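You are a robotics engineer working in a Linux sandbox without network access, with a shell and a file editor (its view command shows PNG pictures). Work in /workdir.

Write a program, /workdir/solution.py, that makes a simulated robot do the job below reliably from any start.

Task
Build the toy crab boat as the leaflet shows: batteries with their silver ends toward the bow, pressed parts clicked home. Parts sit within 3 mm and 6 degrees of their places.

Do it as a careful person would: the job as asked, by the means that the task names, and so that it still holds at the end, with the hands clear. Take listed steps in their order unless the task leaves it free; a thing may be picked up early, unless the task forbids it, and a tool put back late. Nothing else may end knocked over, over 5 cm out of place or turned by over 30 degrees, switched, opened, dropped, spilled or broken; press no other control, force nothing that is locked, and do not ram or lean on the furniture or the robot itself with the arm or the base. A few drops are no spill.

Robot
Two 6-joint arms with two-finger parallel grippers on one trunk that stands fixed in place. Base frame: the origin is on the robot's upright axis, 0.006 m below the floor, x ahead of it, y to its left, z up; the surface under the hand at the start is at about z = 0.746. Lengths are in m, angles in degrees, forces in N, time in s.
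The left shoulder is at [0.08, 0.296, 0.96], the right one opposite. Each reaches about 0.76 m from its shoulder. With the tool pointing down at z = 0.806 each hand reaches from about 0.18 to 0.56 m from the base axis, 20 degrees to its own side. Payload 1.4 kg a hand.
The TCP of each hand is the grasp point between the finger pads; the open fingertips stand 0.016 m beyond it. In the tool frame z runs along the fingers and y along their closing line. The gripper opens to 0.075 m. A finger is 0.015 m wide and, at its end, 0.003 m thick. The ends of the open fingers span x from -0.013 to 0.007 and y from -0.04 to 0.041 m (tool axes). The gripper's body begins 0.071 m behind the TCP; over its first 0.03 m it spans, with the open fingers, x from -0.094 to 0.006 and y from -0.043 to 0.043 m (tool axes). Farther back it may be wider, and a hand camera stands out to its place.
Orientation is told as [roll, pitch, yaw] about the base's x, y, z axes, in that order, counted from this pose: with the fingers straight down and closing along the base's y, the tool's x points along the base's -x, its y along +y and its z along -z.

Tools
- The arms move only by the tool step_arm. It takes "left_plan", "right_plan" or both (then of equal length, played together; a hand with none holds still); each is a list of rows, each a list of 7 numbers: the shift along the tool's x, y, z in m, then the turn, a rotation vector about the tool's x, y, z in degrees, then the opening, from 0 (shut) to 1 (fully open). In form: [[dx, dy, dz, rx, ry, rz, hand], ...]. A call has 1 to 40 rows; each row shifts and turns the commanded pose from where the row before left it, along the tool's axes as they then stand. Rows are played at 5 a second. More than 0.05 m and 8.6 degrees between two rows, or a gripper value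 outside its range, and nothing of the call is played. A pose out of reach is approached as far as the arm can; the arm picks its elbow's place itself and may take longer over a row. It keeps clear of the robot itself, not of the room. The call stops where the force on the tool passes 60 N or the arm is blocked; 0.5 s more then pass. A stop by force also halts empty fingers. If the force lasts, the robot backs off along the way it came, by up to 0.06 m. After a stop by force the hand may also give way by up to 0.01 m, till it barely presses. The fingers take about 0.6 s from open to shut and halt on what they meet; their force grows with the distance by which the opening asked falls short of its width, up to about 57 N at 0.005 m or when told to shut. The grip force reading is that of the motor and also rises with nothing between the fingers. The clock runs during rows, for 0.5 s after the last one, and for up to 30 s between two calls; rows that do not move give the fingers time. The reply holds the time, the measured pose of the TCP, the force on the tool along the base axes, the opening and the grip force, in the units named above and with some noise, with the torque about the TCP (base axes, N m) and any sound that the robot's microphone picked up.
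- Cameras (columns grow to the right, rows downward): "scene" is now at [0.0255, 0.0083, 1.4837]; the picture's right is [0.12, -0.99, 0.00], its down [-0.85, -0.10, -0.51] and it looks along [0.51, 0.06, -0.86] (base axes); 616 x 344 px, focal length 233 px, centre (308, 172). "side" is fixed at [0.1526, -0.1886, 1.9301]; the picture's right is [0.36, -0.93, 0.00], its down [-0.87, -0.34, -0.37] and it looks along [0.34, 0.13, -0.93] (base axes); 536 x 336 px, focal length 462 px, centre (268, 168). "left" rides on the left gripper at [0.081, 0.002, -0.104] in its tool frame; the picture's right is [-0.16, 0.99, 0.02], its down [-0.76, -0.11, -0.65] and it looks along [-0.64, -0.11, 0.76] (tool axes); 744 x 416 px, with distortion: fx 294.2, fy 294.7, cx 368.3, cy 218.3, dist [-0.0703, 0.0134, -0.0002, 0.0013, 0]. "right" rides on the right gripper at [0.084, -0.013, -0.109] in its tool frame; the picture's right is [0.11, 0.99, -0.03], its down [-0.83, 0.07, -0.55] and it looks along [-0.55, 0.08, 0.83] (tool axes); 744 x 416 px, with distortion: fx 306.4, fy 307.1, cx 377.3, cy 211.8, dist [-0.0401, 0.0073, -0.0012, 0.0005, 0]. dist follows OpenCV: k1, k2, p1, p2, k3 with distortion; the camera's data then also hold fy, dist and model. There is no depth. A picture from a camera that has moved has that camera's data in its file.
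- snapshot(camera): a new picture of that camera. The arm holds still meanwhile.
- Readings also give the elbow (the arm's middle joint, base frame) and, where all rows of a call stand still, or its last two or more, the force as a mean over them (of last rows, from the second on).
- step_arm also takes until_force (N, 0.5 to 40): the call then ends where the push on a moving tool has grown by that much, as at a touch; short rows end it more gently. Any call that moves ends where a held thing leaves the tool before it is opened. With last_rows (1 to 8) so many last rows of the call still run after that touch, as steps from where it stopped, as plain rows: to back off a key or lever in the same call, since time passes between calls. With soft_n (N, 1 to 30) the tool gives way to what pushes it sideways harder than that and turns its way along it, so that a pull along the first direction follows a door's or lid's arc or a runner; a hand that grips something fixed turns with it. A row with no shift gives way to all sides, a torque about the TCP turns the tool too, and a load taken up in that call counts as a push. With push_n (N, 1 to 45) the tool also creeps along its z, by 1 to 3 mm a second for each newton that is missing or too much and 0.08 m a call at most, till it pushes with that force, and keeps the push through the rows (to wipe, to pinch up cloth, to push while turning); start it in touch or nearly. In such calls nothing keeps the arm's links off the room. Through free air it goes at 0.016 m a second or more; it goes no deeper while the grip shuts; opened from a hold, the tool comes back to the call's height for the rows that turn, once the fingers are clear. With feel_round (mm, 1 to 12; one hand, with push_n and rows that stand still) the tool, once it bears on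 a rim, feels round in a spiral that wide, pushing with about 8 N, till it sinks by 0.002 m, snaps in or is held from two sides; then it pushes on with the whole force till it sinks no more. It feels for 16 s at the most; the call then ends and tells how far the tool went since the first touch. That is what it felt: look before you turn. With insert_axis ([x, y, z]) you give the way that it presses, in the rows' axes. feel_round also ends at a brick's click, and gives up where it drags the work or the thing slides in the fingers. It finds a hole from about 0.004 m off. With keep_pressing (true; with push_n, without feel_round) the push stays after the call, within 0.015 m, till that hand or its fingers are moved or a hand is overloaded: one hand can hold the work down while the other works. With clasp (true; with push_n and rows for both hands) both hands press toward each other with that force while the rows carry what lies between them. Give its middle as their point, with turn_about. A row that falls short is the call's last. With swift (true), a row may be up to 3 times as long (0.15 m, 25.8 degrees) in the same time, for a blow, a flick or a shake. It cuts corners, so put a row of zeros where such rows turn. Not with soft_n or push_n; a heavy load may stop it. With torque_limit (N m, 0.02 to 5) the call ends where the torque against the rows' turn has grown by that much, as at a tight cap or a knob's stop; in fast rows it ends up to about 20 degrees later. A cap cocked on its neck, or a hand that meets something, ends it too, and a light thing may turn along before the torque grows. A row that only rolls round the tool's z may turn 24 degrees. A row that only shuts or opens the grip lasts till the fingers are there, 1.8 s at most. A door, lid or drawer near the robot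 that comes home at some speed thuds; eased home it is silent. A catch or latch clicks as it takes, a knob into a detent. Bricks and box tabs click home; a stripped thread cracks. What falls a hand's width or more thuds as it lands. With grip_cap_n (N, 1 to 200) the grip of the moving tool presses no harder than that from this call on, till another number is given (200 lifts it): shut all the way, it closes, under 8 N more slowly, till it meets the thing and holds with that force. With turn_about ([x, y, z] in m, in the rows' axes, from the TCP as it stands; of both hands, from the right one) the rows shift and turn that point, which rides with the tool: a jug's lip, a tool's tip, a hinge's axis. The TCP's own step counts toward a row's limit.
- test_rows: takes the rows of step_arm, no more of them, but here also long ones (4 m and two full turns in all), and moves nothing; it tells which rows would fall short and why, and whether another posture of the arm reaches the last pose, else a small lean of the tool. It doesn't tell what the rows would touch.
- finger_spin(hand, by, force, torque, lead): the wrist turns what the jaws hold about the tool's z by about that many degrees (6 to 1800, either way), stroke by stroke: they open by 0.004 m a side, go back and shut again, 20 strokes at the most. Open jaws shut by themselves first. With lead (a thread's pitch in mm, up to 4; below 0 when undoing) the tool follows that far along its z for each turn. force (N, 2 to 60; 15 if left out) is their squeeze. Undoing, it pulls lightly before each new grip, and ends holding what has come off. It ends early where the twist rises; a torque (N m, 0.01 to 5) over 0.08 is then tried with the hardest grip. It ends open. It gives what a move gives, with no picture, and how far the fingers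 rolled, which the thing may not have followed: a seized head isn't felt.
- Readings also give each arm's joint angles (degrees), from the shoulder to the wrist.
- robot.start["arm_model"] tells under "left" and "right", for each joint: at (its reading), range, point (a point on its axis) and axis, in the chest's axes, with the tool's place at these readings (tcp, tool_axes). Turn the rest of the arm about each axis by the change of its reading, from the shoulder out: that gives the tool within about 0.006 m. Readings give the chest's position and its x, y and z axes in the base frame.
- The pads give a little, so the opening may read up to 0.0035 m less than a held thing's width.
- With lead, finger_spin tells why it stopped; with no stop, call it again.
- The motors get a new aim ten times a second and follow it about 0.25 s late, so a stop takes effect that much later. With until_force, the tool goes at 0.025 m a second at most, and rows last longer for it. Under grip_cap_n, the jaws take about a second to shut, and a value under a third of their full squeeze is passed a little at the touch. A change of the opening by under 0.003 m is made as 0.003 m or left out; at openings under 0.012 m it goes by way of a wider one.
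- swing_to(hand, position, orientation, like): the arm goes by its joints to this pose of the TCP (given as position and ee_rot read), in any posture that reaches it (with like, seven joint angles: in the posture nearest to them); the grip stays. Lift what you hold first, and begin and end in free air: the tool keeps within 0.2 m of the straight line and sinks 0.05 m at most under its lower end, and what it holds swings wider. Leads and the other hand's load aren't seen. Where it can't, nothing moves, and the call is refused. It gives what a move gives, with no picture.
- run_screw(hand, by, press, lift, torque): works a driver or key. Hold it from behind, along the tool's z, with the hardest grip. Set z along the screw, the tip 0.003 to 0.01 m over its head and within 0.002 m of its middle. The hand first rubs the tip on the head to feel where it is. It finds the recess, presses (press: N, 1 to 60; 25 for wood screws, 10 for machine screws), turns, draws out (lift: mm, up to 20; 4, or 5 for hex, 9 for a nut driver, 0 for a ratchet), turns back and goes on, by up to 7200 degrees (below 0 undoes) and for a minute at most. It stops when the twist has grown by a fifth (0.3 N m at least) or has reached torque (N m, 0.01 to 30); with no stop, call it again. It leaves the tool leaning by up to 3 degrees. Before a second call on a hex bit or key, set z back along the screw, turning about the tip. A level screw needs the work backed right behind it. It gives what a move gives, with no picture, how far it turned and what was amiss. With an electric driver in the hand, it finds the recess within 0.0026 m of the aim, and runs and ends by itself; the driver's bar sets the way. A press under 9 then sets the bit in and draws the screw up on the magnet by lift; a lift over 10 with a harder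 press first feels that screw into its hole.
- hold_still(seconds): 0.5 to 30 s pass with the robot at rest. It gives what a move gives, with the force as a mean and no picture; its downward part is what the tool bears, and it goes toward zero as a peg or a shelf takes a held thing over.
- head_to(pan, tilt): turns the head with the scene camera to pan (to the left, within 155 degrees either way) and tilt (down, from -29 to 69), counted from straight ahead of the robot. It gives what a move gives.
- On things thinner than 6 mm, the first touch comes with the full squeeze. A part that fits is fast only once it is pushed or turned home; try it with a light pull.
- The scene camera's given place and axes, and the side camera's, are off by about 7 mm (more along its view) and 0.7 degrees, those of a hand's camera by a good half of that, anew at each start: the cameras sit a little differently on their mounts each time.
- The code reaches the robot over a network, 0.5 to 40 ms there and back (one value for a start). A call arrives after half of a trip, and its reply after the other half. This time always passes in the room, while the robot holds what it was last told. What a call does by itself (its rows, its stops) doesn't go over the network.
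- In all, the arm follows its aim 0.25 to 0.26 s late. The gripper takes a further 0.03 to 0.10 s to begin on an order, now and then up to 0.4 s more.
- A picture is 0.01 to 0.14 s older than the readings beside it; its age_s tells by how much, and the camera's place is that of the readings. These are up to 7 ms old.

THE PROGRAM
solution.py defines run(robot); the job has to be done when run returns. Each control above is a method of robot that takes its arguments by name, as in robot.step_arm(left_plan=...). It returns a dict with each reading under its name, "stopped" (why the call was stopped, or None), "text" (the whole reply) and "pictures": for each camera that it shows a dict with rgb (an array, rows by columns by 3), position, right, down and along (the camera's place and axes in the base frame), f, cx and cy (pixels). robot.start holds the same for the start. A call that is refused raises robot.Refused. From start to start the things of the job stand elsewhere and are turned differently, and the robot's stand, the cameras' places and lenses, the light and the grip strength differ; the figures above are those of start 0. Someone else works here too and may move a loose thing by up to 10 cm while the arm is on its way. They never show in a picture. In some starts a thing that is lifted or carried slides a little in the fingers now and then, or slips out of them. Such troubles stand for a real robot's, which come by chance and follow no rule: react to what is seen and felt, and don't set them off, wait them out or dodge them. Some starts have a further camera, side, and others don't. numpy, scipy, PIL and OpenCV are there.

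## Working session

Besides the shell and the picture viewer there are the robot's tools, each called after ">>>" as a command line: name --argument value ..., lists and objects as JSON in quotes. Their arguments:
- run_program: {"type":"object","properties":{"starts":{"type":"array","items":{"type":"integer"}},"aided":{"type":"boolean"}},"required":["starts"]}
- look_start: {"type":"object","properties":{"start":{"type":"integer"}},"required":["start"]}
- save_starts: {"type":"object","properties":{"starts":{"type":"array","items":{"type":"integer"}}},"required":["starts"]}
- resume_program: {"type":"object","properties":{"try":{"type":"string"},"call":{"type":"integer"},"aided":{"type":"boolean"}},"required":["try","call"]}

Start 0 reads:
t: 0.0
left_position: [0.3159, 0.2386, 0.9932]
left_ee_rot: [0.0, -0.2, 0.0]
left_contact_force: [-0.3, 1.1, -0.4]
left_torque: [0.01, 0.0, 0.01]
left_opening: 0.075
left_grasp_force: 0.1
left_joint angles: [11.6, 7.2, 0.0, 93.9, 78.7, 90.1, 11.6]
left_elbow: [0.1121, 0.2889, 1.222]
right_position: [0.2572, -0.0842, 1.0263]
right_ee_rot: [0.6, 0.4, 0.5]
right_contact_force: [1.2, 0.8, 0.0]
right_torque: [-0.03, 0.01, 0.0]
right_opening: 0.075
right_grasp_force: 0.1
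right_joint angles: [41.5, 12.2, 0.0, 80.5, 87.3, 89.3, 41.0]
right_elbow: [0.117, -0.2501, 1.2181]
chest position: [0.0, 0.0002, 0.96]
chest axes: [[1.0, 0.0, 0.0], [0.0, 1.0, 0.0], [0.0, 0.0, 1.0]]
head pan, tilt: [6.6, 59.0]
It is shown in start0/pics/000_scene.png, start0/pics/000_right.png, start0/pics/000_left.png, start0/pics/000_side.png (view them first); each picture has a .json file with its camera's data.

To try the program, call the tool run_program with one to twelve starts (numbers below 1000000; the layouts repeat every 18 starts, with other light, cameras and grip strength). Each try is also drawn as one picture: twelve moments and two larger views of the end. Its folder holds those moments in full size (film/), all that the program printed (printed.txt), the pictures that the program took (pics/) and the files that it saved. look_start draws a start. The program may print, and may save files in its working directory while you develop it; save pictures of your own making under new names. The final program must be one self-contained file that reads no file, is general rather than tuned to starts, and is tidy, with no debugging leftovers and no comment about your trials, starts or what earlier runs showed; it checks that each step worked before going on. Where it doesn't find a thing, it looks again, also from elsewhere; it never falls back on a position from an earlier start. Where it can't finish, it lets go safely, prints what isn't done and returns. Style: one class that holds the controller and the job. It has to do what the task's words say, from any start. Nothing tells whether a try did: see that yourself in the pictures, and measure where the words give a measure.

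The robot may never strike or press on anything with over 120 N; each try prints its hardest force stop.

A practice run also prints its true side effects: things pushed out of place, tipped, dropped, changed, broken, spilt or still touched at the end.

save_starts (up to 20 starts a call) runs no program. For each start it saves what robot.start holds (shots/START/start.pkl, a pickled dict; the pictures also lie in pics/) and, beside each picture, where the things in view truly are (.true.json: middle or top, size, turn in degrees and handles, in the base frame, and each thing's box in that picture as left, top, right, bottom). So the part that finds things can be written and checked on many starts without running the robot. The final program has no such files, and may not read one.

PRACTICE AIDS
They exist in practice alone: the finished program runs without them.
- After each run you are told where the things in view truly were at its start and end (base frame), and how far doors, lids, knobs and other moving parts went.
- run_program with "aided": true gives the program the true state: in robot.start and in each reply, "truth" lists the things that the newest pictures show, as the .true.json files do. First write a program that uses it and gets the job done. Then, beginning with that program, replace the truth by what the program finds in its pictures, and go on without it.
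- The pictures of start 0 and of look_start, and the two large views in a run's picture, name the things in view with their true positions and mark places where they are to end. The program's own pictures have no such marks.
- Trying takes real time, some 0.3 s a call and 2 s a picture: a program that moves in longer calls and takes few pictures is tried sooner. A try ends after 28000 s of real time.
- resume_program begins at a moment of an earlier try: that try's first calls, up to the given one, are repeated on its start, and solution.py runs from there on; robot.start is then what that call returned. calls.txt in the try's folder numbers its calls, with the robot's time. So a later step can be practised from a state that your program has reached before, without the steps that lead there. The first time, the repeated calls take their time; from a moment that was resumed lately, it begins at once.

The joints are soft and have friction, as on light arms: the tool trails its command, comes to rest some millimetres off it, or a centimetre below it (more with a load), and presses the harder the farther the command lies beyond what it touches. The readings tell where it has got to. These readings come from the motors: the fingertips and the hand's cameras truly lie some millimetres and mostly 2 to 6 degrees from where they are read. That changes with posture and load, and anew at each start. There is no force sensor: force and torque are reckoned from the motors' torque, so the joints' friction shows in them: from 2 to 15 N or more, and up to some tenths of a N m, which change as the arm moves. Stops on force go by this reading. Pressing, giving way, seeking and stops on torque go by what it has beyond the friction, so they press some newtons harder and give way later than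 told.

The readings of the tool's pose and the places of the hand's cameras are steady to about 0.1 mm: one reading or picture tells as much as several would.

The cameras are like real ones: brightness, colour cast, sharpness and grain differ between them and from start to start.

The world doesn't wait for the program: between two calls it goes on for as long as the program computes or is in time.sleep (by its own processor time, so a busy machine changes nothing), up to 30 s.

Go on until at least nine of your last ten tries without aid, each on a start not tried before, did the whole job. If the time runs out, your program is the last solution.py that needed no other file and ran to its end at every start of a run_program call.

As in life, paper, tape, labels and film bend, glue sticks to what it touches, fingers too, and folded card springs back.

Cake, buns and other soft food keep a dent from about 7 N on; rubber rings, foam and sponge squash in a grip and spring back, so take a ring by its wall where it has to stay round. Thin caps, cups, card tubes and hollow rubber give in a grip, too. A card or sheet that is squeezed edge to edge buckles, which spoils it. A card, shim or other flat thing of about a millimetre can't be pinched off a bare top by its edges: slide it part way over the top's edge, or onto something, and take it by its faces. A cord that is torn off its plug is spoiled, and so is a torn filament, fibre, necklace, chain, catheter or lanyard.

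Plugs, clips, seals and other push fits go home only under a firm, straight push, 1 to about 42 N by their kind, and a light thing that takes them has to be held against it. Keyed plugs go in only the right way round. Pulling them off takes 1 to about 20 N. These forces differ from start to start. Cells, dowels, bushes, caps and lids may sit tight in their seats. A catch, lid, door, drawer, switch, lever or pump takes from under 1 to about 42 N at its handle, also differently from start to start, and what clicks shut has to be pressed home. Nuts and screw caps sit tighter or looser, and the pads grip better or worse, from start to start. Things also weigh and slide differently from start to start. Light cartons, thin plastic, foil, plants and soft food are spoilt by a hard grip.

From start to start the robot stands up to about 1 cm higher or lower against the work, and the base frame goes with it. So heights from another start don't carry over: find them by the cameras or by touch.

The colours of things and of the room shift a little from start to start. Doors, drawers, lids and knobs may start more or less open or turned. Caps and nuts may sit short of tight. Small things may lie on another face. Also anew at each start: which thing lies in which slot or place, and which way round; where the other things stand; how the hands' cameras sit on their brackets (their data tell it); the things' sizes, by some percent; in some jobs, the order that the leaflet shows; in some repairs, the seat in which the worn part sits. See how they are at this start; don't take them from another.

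```bash
cd /workdir; ls -laR . | head -50; cat start0/pics/*.json; nproc; free -g; python3 -c "import cv2, scipy, numpy; print(cv2.__version__, scipy.__version__, numpy.__version__)"; pip list 2>/dev/null
```

```text
.:
total 16
drwxr-xr-x  4 agent agent 4096 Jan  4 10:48 .
drwxr-xr-x 22 root  root  4096 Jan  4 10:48 ..
drwxr-xr-x  2 agent agent 4096 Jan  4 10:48 pics
drwxr-xr-x  3 agent agent 4096 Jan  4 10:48 start0

./pics:
total 8
drwxr-xr-x 2 agent agent 4096 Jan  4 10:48 .
drwxr-xr-x 4 agent agent 4096 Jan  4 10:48 ..

./start0:
total 12
drwxr-xr-x 3 agent agent 4096 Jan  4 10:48 .
drwxr-xr-x 4 agent agent 4096 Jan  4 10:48 ..
drwxr-xr-x 2 agent agent 4096 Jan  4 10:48 pics

./start0/pics:
total 1712
drwxr-xr-x 2 agent agent   4096 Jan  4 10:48 .
drwxr-xr-x 3 agent agent   4096 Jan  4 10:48 ..
-rw-r--r-- 1 agent agent    278 Jan  1  1970 000_left.json
-rw-r--r-- 1 agent agent 503909 Jan  1  1970 000_left.png
-rw-r--r-- 1 agent agent    274 Jan  1  1970 000_right.json
-rw-r--r-- 1 agent agent 453548 Jan  1  1970 000_right.png
-rw-r--r-- 1 agent agent    198 Jan  1  1970 000_scene.json
-rw-r--r-- 1 agent agent 416083 Jan  1  1970 000_scene.png
-rw-r--r-- 1 agent agent    199 Jan  1  1970 000_side.json
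-rw-r--r-- 1 agent agent 346544 Jan  1  1970 000_side.png
{"position": [0.2338, 0.2411, 1.0966], "right": [0.1555, 0.9878, -0.0172], "down": [0.755, -0.1075, 0.6469], "along": [0.6371, -0.1136, -0.7623], "f": 294.2, "cx": 368.3, "cy": 218.3, "fy": 294.7, "dist": [-0.0703, 0.0134, -0.0002, 0.0013, 0], "model": "radial", "age_s": 0.103}{"position": [0.1745, -0.0982, 1.1355], "right": [-0.1143, 0.9927, 0.037], "down": [0.836, 0.076, 0.5433], "along": [0.5366, 0.093, -0.8387], "f": 306.4, "cx": 377.3, "cy": 211.8, "fy": 307.1, "dist": [-0.0401, 0.0073, -0.0012, 0.0005, 0], "model": "radial", "age_s": 0.093}{"position": [0.0255, 0.0083, 1.4837], "right": [0.1153, -0.9933, 0.0], "down": [-0.8517, -0.0989, -0.5146], "along": [0.5112, 0.0593, -0.8574], "f": 233.1, "cx": 308.0, "cy": 172.0, "age_s": 0.104}{"position": [0.1526, -0.1886, 1.9301], "right": [0.3648, -0.9311, 0.0], "down": [-0.8663, -0.3394, -0.3664], "along": [0.3411, 0.1337, -0.9305], "f": 461.6, "cx": 268.0, "cy": 168.0, "age_s": 0.118}2
               total        used        free      shared  buff/cache   available
Mem:               3           0           3           0           0           3
Swap:              0           0           0
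4.12.0 1.16.1 2.3.5
```

View /workdir/start0/pics/000_scene.png

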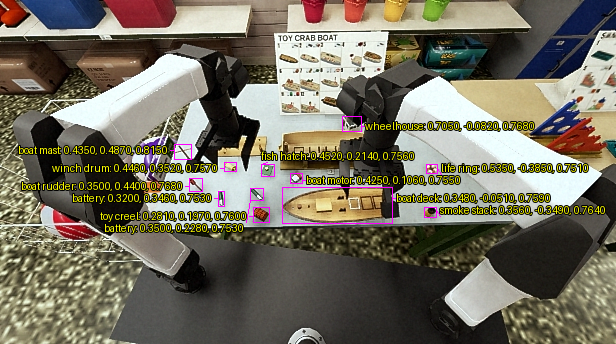

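View /workdir/start0/pics/000_right.png

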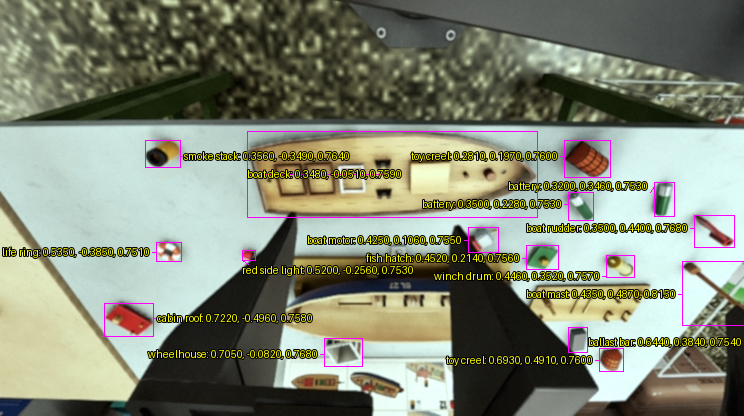

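View /workdir/start0/pics/000_left.png

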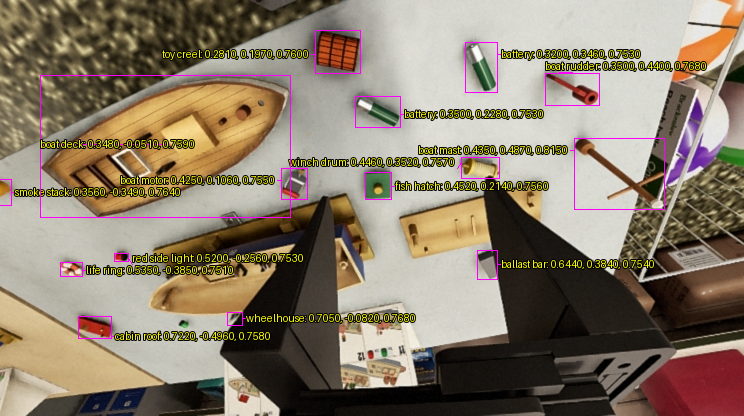

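View /workdir/start0/pics/000_side.png

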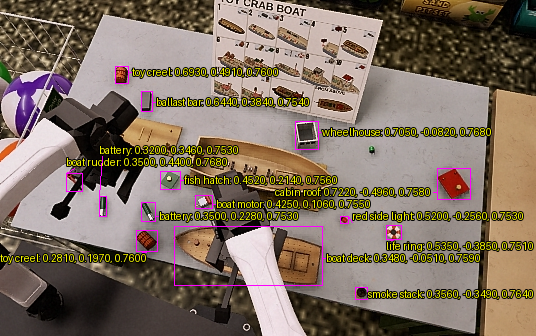

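>>> save_starts --starts '[0,1,2,3,4,5,6,7,8,9,10,11,12,13,14,15,16,17,18,19]'

```text
shots/0: start.pkl, pics/000_scene.true.json, pics/000_right.true.json, pics/000_left.true.json, pics/000_side.true.json
shots/1: start.pkl, pics/000_scene.true.json, pics/000_right.true.json, pics/000_left.true.json, pics/000_side.true.json
shots/2: start.pkl, pics/000_scene.true.json, pics/000_right.true.json, pics/000_left.true.json, pics/000_side.true.json
shots/3: start.pkl, pics/000_scene.true.json, pics/000_right.true.json, pics/000_left.true.json, pics/000_side.true.json
shots/4: start.pkl, pics/000_scene.true.json, pics/000_right.true.json, pics/000_left.true.json, pics/000_side.true.json
shots/5: start.pkl, pics/000_scene.true.json, pics/000_right.true.json, pics/000_left.true.json, pics/000_side.true.json
shots/6: start.pkl, pics/000_scene.true.json, pics/000_right.true.json, pics/000_left.true.json, pics/000_side.true.json
shots/7: start.pkl, pics/000_scene.true.json, pics/000_right.true.json, pics/000_left.true.json, pics/000_side.true.json
shots/8: start.pkl, pics/000_scene.true.json, pics/000_right.true.json, pics/000_left.true.json, pics/000_side.true.json
shots/9: start.pkl, pics/000_scene.true.json, pics/000_right.true.json, pics/000_left.true.json, pics/000_side.true.json
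shots/10: start.pkl, pics/000_scene.true.json, pics/000_right.true.json, pics/000_left.true.json, pics/000_side.true.json
shots/11: start.pkl, pics/000_scene.true.json, pics/000_right.true.json, pics/000_left.true.json, pics/000_side.true.json
shots/12: start.pkl, pics/000_scene.true.json, pics/000_right.true.json, pics/000_left.true.json, pics/000_side.true.json
shots/13: start.pkl, pics/000_scene.true.json, pics/000_right.true.json, pics/000_left.true.json, pics/000_side.true.json
shots/14: start.pkl, pics/000_scene.true.json, pics/000_right.true.json, pics/000_left.true.json, pics/000_side.true.json
shots/15: start.pkl, pics/000_scene.true.json, pics/000_right.true.json, pics/000_left.true.json, pics/000_side.true.json
shots/16: start.pkl, pics/000_scene.true.json, pics/000_right.true.json, pics/000_left.true.json, pics/000_side.true.json
shots/17: start.pkl, pics/000_scene.true.json, pics/000_right.true.json, pics/000_left.true.json, pics/000_side.true.json
shots/18: start.pkl, pics/000_scene.true.json, pics/000_right.true.json, pics/000_left.true.json, pics/000_side.true.json
shots/19: start.pkl, pics/000_scene.true.json, pics/000_right.true.json, pics/000_left.true.json, pics/000_side.true.json
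```

>>> look_start --start 1

```text
t: 0.0
left_position: [0.3106, 0.1215, 0.9895]
left_ee_rot: [-0.4, -0.3, -0.6]
left_contact_force: [0.2, 0.4, -0.4]
left_torque: [0.02, -0.02, 0.01]
left_opening: 0.0749
left_grasp_force: 0.1
left_joint angles: [31.2, 15.6, 0.0, 84.5, 79.4, 89.8, 30.6]
left_elbow: [0.1379, 0.253, 1.214]
right_position: [0.2864, -0.1695, 0.9877]
right_ee_rot: [0.5, 0.4, 0.4]
right_contact_force: [-0.2, 0.0, 0.2]
right_torque: [-0.01, 0.01, -0.01]
right_opening: 0.0749
right_grasp_force: 0.0
right_joint angles: [25.5, 6.3, 0.0, 96.3, 77.6, 89.4, 25.1]
right_elbow: [0.1041, -0.2789, 1.2219]
chest position: [0.0001, 0.0001, 0.9599]
chest axes: [[1.0, 0.0004, 0.0], [-0.0004, 1.0, 0.0], [0.0, 0.0, 1.0]]
head pan, tilt: [0.3, 57.9]
pictures: runs/002_start1/pics/000_scene.png, runs/002_start1/pics/000_right.png, runs/002_start1/pics/000_left.png, runs/002_start1/pics/000_side.png
```

```bash
cd /workdir; ls shots/0/pics shots/1/pics; for c in scene right left side; do echo $c; cat shots/0/pics/000_$c.true.json; echo; done; python3 -c "
import pickle
d=pickle.load(open('shots/0/start.pkl','rb'))
for k,v in d.items():
    if k=='pictures':
        for c,p in v.items(): print(c,{kk:(vv if kk!='rgb' else vv.shape) for kk,vv in p.items()})
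    else: print(k,v)
"
```

```text
shots/0/pics:
000_left.json
000_left.png
000_left.true.json
000_right.json
000_right.png
000_right.true.json
000_scene.json
000_scene.png
000_scene.true.json
000_side.json
000_side.png
000_side.true.json

shots/1/pics:
000_left.json
000_left.png
000_left.true.json
000_right.json
000_right.png
000_right.true.json
000_scene.json
000_scene.png
000_scene.true.json
000_side.json
000_side.png
000_side.true.json
scene
{"time_s": 0.0, "things": [{"name": "ballast bar", "centre": [0.644, 0.384, 0.754], "size": [0.056, 0.025, 0.017], "yaw": 24.0, "tilt": 0, "foot_top_z": [0.746, 0.763]}, {"name": "toy creel", "centre": [0.693, 0.491, 0.76], "size": [0.031, 0.041, 0.027], "yaw": 111.0, "tilt": 0, "foot_top_z": [0.746, 0.773]}, {"name": "toy creel", "centre": [0.281, 0.197, 0.76], "size": [0.031, 0.041, 0.027], "yaw": 159.0, "tilt": 0, "foot_top_z": [0.746, 0.773], "box": [253, 207, 269, 222]}, {"name": "fish hatch", "centre": [0.452, 0.214, 0.756], "size": [0.035, 0.041, 0.021], "yaw": -97.0, "tilt": 0, "foot_top_z": [0.746, 0.767], "box": [261, 164, 274, 176]}, {"name": "winch drum", "centre": [0.446, 0.352, 0.757], "size": [0.023, 0.054, 0.023], "yaw": -23.0, "tilt": 0, "foot_top_z": [0.746, 0.769], "box": [224, 162, 236, 171]}, {"name": "wheelhouse", "centre": [0.705, -0.082, 0.768], "size": [0.058, 0.052, 0.044], "yaw": -152.0, "tilt": 0, "foot_top_z": [0.746, 0.79], "box": [342, 116, 361, 131]}, {"name": "smoke stack", "centre": [0.356, -0.349, 0.764], "size": [0.023, 0.022, 0.036], "yaw": 6.0, "tilt": 0, "foot_top_z": [0.746, 0.782], "box": [424, 207, 436, 217]}, {"name": "boat mast", "centre": [0.435, 0.487, 0.815], "size": [0.017, 0.054, 0.138], "yaw": 26.0, "tilt": 0, "foot_top_z": [0.746, 0.884], "box": [174, 144, 191, 159]}, {"name": "life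 ring", "centre": [0.535, -0.385, 0.751], "size": [0.036, 0.036, 0.01], "yaw": -4.0, "tilt": 0, "foot_top_z": [0.746, 0.756], "box": [426, 164, 437, 173]}, {"name": "boat rudder", "centre": [0.35, 0.44, 0.768], "size": [0.045, 0.014, 0.044], "yaw": 59.0, "tilt": 0, "foot_top_z": [0.746, 0.79], "box": [189, 178, 202, 191]}, {"name": "battery", "centre": [0.35, 0.228, 0.753], "size": [0.052, 0.015, 0.015], "yaw": -126.0, "tilt": 0, "foot_top_z": [0.746, 0.761], "box": [250, 188, 263, 200]}, {"name": "battery", "centre": [0.32, 0.346, 0.753], "size": [0.052, 0.015, 0.015], "yaw": -154.0, "tilt": 0, "foot_top_z": [0.746, 0.761], "box": [218, 191, 224, 206]}, {"name": "boat motor", "centre": [0.425, 0.106, 0.755], "size": [0.044, 0.025, 0.019], "yaw": -41.0, "tilt": 0, "foot_top_z": [0.746, 0.765], "box": [290, 173, 302, 183]}, {"name": "boat deck", "centre": [0.348, -0.051, 0.759], "size": [0.373, 0.12, 0.025], "yaw": 101.0, "tilt": 0, "foot_top_z": [0.746, 0.771], "box": [282, 187, 392, 223]}, {"name": "cabin roof", "centre": [0.722, -0.496, 0.758], "size": [0.068, 0.058, 0.024], "yaw": 48.0, "tilt": 0, "foot_top_z": [0.746, 0.77]}, {"name": "red side light", "centre": [0.52, -0.256, 0.753], "size": [0.014, 0.013, 0.018], "yaw": -20.0, "tilt": 90, "foot_top_z": [0.746, 0.76]}]}
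right
{"time_s": 0.0, "things": [{"name": "ballast bar", "centre": [0.644, 0.384, 0.754], "size": [0.056, 0.025, 0.017], "yaw": 24.0, "tilt": 0, "foot_top_z": [0.746, 0.763], "box": [568, 327, 587, 352]}, {"name": "toy creel", "centre": [0.693, 0.491, 0.76], "size": [0.031, 0.041, 0.027], "yaw": 111.0, "tilt": 0, "foot_top_z": [0.746, 0.773], "box": [599, 348, 623, 371]}, {"name": "toy creel", "centre": [0.281, 0.197, 0.76], "size": [0.031, 0.041, 0.027], "yaw": 159.0, "tilt": 0, "foot_top_z": [0.746, 0.773], "box": [564, 140, 610, 177]}, {"name": "fish hatch", "centre": [0.452, 0.214, 0.756], "size": [0.035, 0.041, 0.021], "yaw": -97.0, "tilt": 0, "foot_top_z": [0.746, 0.767], "box": [526, 245, 558, 269]}, {"name": "winch drum", "centre": [0.446, 0.352, 0.757], "size": [0.023, 0.054, 0.023], "yaw": -23.0, "tilt": 0, "foot_top_z": [0.746, 0.769], "box": [606, 255, 634, 277]}, {"name": "wheelhouse", "centre": [0.705, -0.082, 0.768], "size": [0.058, 0.052, 0.044], "yaw": -152.0, "tilt": 0, "foot_top_z": [0.746, 0.79], "box": [324, 338, 362, 366]}, {"name": "smoke stack", "centre": [0.356, -0.349, 0.764], "size": [0.023, 0.022, 0.036], "yaw": 6.0, "tilt": 0, "foot_top_z": [0.746, 0.782], "box": [145, 140, 180, 167]}, {"name": "boat mast", "centre": [0.435, 0.487, 0.815], "size": [0.017, 0.054, 0.138], "yaw": 26.0, "tilt": 0, "foot_top_z": [0.746, 0.884], "box": [682, 261, 762, 325]}, {"name": "life ring", "centre": [0.535, -0.385, 0.751], "size": [0.036, 0.036, 0.01], "yaw": -4.0, "tilt": 0, "foot_top_z": [0.746, 0.756], "box": [156, 242, 181, 261]}, {"name": "boat rudder", "centre": [0.35, 0.44, 0.768], "size": [0.045, 0.014, 0.044], "yaw": 59.0, "tilt": 0, "foot_top_z": [0.746, 0.79], "box": [694, 215, 734, 247]}, {"name": "battery", "centre": [0.35, 0.228, 0.753], "size":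 [0.052, 0.015, 0.015], "yaw": -126.0, "tilt": 0, "foot_top_z": [0.746, 0.761], "box": [568, 192, 593, 220]}, {"name": "battery", "centre": [0.32, 0.346, 0.753], "size": [0.052, 0.015, 0.015], "yaw": -154.0, "tilt": 0, "foot_top_z": [0.746, 0.761], "box": [654, 182, 674, 216]}, {"name": "boat motor", "centre": [0.425, 0.106, 0.755], "size": [0.044, 0.025, 0.019], "yaw": -41.0, "tilt": 0, "foot_top_z": [0.746, 0.765], "box": [468, 227, 498, 252]}, {"name": "boat deck", "centre": [0.348, -0.051, 0.759], "size": [0.373, 0.12, 0.025], "yaw": 101.0, "tilt": 0, "foot_top_z": [0.746, 0.771], "box": [247, 131, 537, 217]}, {"name": "cabin roof", "centre": [0.722, -0.496, 0.758], "size": [0.068, 0.058, 0.024], "yaw": 48.0, "tilt": 0, "foot_top_z": [0.746, 0.77], "box": [104, 303, 153, 336]}, {"name": "red side light", "centre": [0.52, -0.256, 0.753], "size": [0.014, 0.013, 0.018], "yaw": -20.0, "tilt": 90, "foot_top_z": [0.746, 0.76], "box": [242, 250, 255, 260]}]}
left
{"time_s": 0.0, "things": [{"name": "ballast bar", "centre": [0.644, 0.384, 0.754], "size": [0.056, 0.025, 0.017], "yaw": 24.0, "tilt": 0, "foot_top_z": [0.746, 0.763], "box": [477, 250, 497, 279]}, {"name": "toy creel", "centre": [0.693, 0.491, 0.76], "size": [0.031, 0.041, 0.027], "yaw": 111.0, "tilt": 0, "foot_top_z": [0.746, 0.773]}, {"name": "toy creel", "centre": [0.281, 0.197, 0.76], "size": [0.031, 0.041, 0.027], "yaw": 159.0, "tilt": 0, "foot_top_z": [0.746, 0.773], "box": [315, 30, 360, 73]}, {"name": "fish hatch", "centre": [0.452, 0.214, 0.756], "size": [0.035, 0.041, 0.021], "yaw": -97.0, "tilt": 0, "foot_top_z": [0.746, 0.767], "box": [365, 172, 391, 199]}, {"name": "winch drum", "centre": [0.446, 0.352, 0.757], "size": [0.023, 0.054, 0.023], "yaw": -23.0, "tilt": 0, "foot_top_z": [0.746, 0.769], "box":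 [461, 157, 499, 178]}, {"name": "wheelhouse", "centre": [0.705, -0.082, 0.768], "size": [0.058, 0.052, 0.044], "yaw": -152.0, "tilt": 0, "foot_top_z": [0.746, 0.79], "box": [227, 312, 242, 325]}, {"name": "smoke stack", "centre": [0.356, -0.349, 0.764], "size": [0.023, 0.022, 0.036], "yaw": 6.0, "tilt": 0, "foot_top_z": [0.746, 0.782], "box": [-23, 179, 11, 205]}, {"name": "boat mast", "centre": [0.435, 0.487, 0.815], "size": [0.017, 0.054, 0.138], "yaw": 26.0, "tilt": 0, "foot_top_z": [0.746, 0.884], "box": [574, 138, 664, 209]}, {"name": "life ring", "centre": [0.535, -0.385, 0.751], "size": [0.036, 0.036, 0.01], "yaw": -4.0, "tilt": 0, "foot_top_z": [0.746, 0.756], "box": [60, 262, 82, 276]}, {"name": "boat rudder", "centre": [0.35, 0.44, 0.768], "size": [0.045, 0.014, 0.044], "yaw": 59.0, "tilt": 0, "foot_top_z": [0.746, 0.79], "box": [545, 73, 599, 105]}, {"name": "battery", "centre": [0.35, 0.228, 0.753], "size": [0.052, 0.015, 0.015], "yaw": -126.0, "tilt": 0, "foot_top_z": [0.746, 0.761], "box": [355, 96, 400, 127]}, {"name": "battery", "centre": [0.32, 0.346, 0.753], "size": [0.052, 0.015, 0.015], "yaw": -154.0, "tilt": 0, "foot_top_z": [0.746, 0.761], "box": [465, 42, 497, 92]}, {"name": "boat motor", "centre": [0.425, 0.106, 0.755], "size": [0.044, 0.025, 0.019], "yaw": -41.0, "tilt": 0, "foot_top_z": [0.746, 0.765], "box": [281, 168, 307, 199]}, {"name": "boat deck", "centre": [0.348, -0.051, 0.759], "size": [0.373, 0.12, 0.025], "yaw": 101.0, "tilt": 0, "foot_top_z": [0.746, 0.771], "box": [40, 75, 290, 217]}, {"name": "cabin roof", "centre": [0.722, -0.496, 0.758], "size": [0.068, 0.058, 0.024], "yaw": 48.0, "tilt": 0, "foot_top_z": [0.746, 0.77], "box": [78, 316, 111, 338]}, {"name": "red side light", "centre": [0.52, -0.256, 0.753], "size": [0.014, 0.013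, 0.018], "yaw": -20.0, "tilt": 90, "foot_top_z": [0.746, 0.76], "box": [114, 253, 128, 261]}]}
side
{"time_s": 0.0, "things": [{"name": "ballast bar", "centre": [0.644, 0.384, 0.754], "size": [0.056, 0.025, 0.017], "yaw": 24.0, "tilt": 0, "foot_top_z": [0.746, 0.763], "box": [141, 91, 152, 111]}, {"name": "toy creel", "centre": [0.693, 0.491, 0.76], "size": [0.031, 0.041, 0.027], "yaw": 111.0, "tilt": 0, "foot_top_z": [0.746, 0.773], "box": [115, 66, 128, 83]}, {"name": "toy creel", "centre": [0.281, 0.197, 0.76], "size": [0.031, 0.041, 0.027], "yaw": 159.0, "tilt": 0, "foot_top_z": [0.746, 0.773], "box": [136, 230, 157, 251]}, {"name": "fish hatch", "centre": [0.452, 0.214, 0.756], "size": [0.035, 0.041, 0.021], "yaw": -97.0, "tilt": 0, "foot_top_z": [0.746, 0.767], "box": [160, 171, 180, 189]}, {"name": "winch drum", "centre": [0.446, 0.352, 0.757], "size": [0.023, 0.054, 0.023], "yaw": -23.0, "tilt": 0, "foot_top_z": [0.746, 0.769]}, {"name": "wheelhouse", "centre": [0.705, -0.082, 0.768], "size": [0.058, 0.052, 0.044], "yaw": -152.0, "tilt": 0, "foot_top_z": [0.746, 0.79], "box": [295, 121, 318, 149]}, {"name": "smoke stack", "centre": [0.356, -0.349, 0.764], "size": [0.023, 0.022, 0.036], "yaw": 6.0, "tilt": 0, "foot_top_z": [0.746, 0.782], "box": [355, 287, 367, 299]}, {"name": "boat mast", "centre": [0.435, 0.487, 0.815], "size": [0.017, 0.054, 0.138], "yaw": 26.0, "tilt": 0, "foot_top_z": [0.746, 0.884]}, {"name": "life ring", "centre": [0.535, -0.385, 0.751], "size": [0.036, 0.036, 0.01], "yaw": -4.0, "tilt": 0, "foot_top_z": [0.746, 0.756], "box": [386, 225, 401, 239]}, {"name": "boat rudder", "centre": [0.35, 0.44, 0.768], "size": [0.045, 0.014, 0.044], "yaw": 59.0, "tilt": 0, "foot_top_z": [0.746, 0.79], "box": [66, 173, 82, 191]}, {"name": "battery", "centre":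 [0.35, 0.228, 0.753], "size": [0.052, 0.015, 0.015], "yaw": -126.0, "tilt": 0, "foot_top_z": [0.746, 0.761], "box": [141, 202, 155, 221]}, {"name": "battery", "centre": [0.32, 0.346, 0.753], "size": [0.052, 0.015, 0.015], "yaw": -154.0, "tilt": 0, "foot_top_z": [0.746, 0.761], "box": [99, 196, 106, 216]}, {"name": "boat motor", "centre": [0.425, 0.106, 0.755], "size": [0.044, 0.025, 0.019], "yaw": -41.0, "tilt": 0, "foot_top_z": [0.746, 0.765], "box": [195, 195, 212, 208]}, {"name": "boat deck", "centre": [0.348, -0.051, 0.759], "size": [0.373, 0.12, 0.025], "yaw": 101.0, "tilt": 0, "foot_top_z": [0.746, 0.771], "box": [174, 226, 322, 285]}, {"name": "cabin roof", "centre": [0.722, -0.496, 0.758], "size": [0.068, 0.058, 0.024], "yaw": 48.0, "tilt": 0, "foot_top_z": [0.746, 0.77], "box": [437, 168, 470, 199]}, {"name": "red side light", "centre": [0.52, -0.256, 0.753], "size": [0.014, 0.013, 0.018], "yaw": -20.0, "tilt": 90, "foot_top_z": [0.746, 0.76], "box": [340, 216, 348, 223]}]}
stopped None
text t: 0.0
left_position: [0.3159, 0.2386, 0.9932]
left_ee_rot: [0.0, -0.2, 0.0]
left_contact_force: [-0.3, 1.1, -0.4]
left_torque: [0.01, 0.0, 0.01]
left_opening: 0.075
left_grasp_force: 0.1
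left_joint angles: [11.6, 7.2, 0.0, 93.9, 78.7, 90.1, 11.6]
left_elbow: [0.1121, 0.2889, 1.222]
right_position: [0.2572, -0.0842, 1.0263]
right_ee_rot: [0.6, 0.4, 0.5]
right_contact_force: [1.2, 0.8, 0.0]
right_torque: [-0.03, 0.01, 0.0]
right_opening: 0.075
right_grasp_force: 0.1
right_joint angles: [41.5, 12.2, 0.0, 80.5, 87.3, 89.3, 41.0]
right_elbow: [0.117, -0.2501, 1.2181]
chest position: [0.0, 0.0002, 0.96]
chest axes: [[1.0, 0.0, 0.0], [0.0, 1.0, 0.0], [0.0, 0.0, 1.0]]
head pan, tilt: [6.6, 59.0]
t 0.0
left_position [0.3159, 0.2386, 0.9932]
left_ee_rot [0.0, -0.2, 0.0]
left_contact_force [-0.3, 1.1, -0.4]
left_torque [0.01, 0.0, 0.01]
left_opening 0.075
left_grasp_force 0.1
left_joint angles [11.6, 7.2, 0.0, 93.9, 78.7, 90.1, 11.6]
left_elbow [0.1121, 0.2889, 1.222]
right_position [0.2572, -0.0842, 1.0263]
right_ee_rot [0.6, 0.4, 0.5]
right_contact_force [1.2, 0.8, 0.0]
right_torque [-0.03, 0.01, 0.0]
right_opening 0.075
right_grasp_force 0.1
right_joint angles [41.5, 12.2, 0.0, 80.5, 87.3, 89.3, 41.0]
right_elbow [0.117, -0.2501, 1.2181]
chest position [0.0, 0.0002, 0.96]
chest axes [[1.0, 0.0, 0.0], [0.0, 1.0, 0.0], [0.0, 0.0, 1.0]]
head pan, tilt [6.6, 59.0]
scene {'position': array([0.0255, 0.0083, 1.4837]), 'right': array([ 0.1153, -0.9933,  0.    ]), 'down': array([-0.8517, -0.0989, -0.5146]), 'along': array([ 0.5112,  0.0593, -0.8574]), 'f': 233.1, 'cx': 308.0, 'cy': 172.0, 'age_s': 0.104, 'rgb': (344, 616, 3)}
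right {'position': array([ 0.1745, -0.0982,  1.1355]), 'right': array([-0.1143,  0.9927,  0.037 ]), 'down': array([0.836 , 0.076 , 0.5433]), 'along': array([ 0.5366,  0.093 , -0.8387]), 'f': 306.4, 'cx': 377.3, 'cy': 211.8, 'fy': 307.1, 'dist': array([-0.0401,  0.0073, -0.0012,  0.0005,  0.    ]), 'model': 'radial', 'age_s': 0.093, 'rgb': (416, 744, 3)}
left {'position': array([0.2338, 0.2411, 1.0966]), 'right': array([ 0.1555,  0.9878, -0.0172]), 'down': array([ 0.755 , -0.1075,  0.6469]), 'along': array([ 0.6371, -0.1136, -0.7623]), 'f': 294.2, 'cx': 368.3, 'cy': 218.3, 'fy': 294.7, 'dist': array([-0.0703,  0.0134, -0.0002,  0.0013,  0.    ]), 'model': 'radial', 'age_s': 0.103, 'rgb': (416, 744, 3)}
side {'position': array([ 0.1526, -0.1886,  1.9301]), 'right': array([ 0.3648, -0.9311,  0.    ]), 'down': array([-0.8663, -0.3394, -0.3664]), 'along': array([ 0.3411,  0.1337, -0.9305]), 'f': 461.6, 'cx': 268.0, 'cy': 168.0, 'age_s': 0.118, 'rgb': (336, 536, 3)}
arm_model {'left': {'at': [11.65, 7.22, 0.0, 93.88, 78.69, 90.09, 11.65], 'range': [[-148.0, 173.0], [-88.0, 118.0], [0.0, 0.0], [2.0, 175.0], [-88.0, 88.0], [2.0, 178.0], [-118.0, 118.0]], 'point': [[0.06, 0.3, -0.0409], [0.0796, 0.2959, 0.0], [0.0796, 0.2959, 0.0], [0.1121, 0.2892, 0.2619], [0.3589, 0.2384, 0.2736], [0.3978, 0.2304, 0.1998], [0.3593, 0.2384, 0.1643]], 'axis': [[0.0, 0.0, -1.0], [0.2019, 0.9794, 0.0], [0.0, 0.0, 0.0], [0.2019, 0.9794, 0.0], [0.2019, 0.9794, 0.0], [0.9794, -0.2019, 0.0037], [-0.0039, -0.0007, 1.0]], 'slides': [False, False, False, False, False, False, False], 'tcp': [0.3158, 0.2385, 0.0332], 'tool_axes': [[-1.0, 0.0, -0.0039], [0.0, 1.0, 0.0007], [0.0039, 0.0007, -1.0]]}, 'right': {'at': [41.49, 12.24, 0.0, 80.46, 87.26, 89.28, 41.01], 'range': [[-148.0, 173.0], [-88.0, 118.0], [0.0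, 0.0], [2.0, 175.0], [-88.0, 88.0], [2.0, 178.0], [-118.0, 118.0]], 'point': [[0.06, -0.3, -0.0409], [0.075, -0.2867, 0.0], [0.075, -0.2867, 0.0], [0.1169, -0.2497, 0.258], [0.3023, -0.0856, 0.3064], [0.332, -0.0595, 0.2324], [0.3021, -0.0853, 0.1971]], 'axis': [[0.0, 0.0, 1.0], [-0.6625, 0.749, 0.0], [0.0, 0.0, 0.0], [-0.6625, 0.749, 0.0], [-0.6625, 0.749, 0.0], [-0.749, -0.6625, -0.0007], [-0.0078, 0.0098, -0.9999]], 'slides': [False, False, False, False, False, False, False], 'tcp': [0.2571, -0.0844, 0.0664], 'tool_axes': [[-0.9999, -0.0085, 0.0077], [-0.0084, 0.9999, 0.0099], [-0.0078, 0.0098, -0.9999]]}}
```

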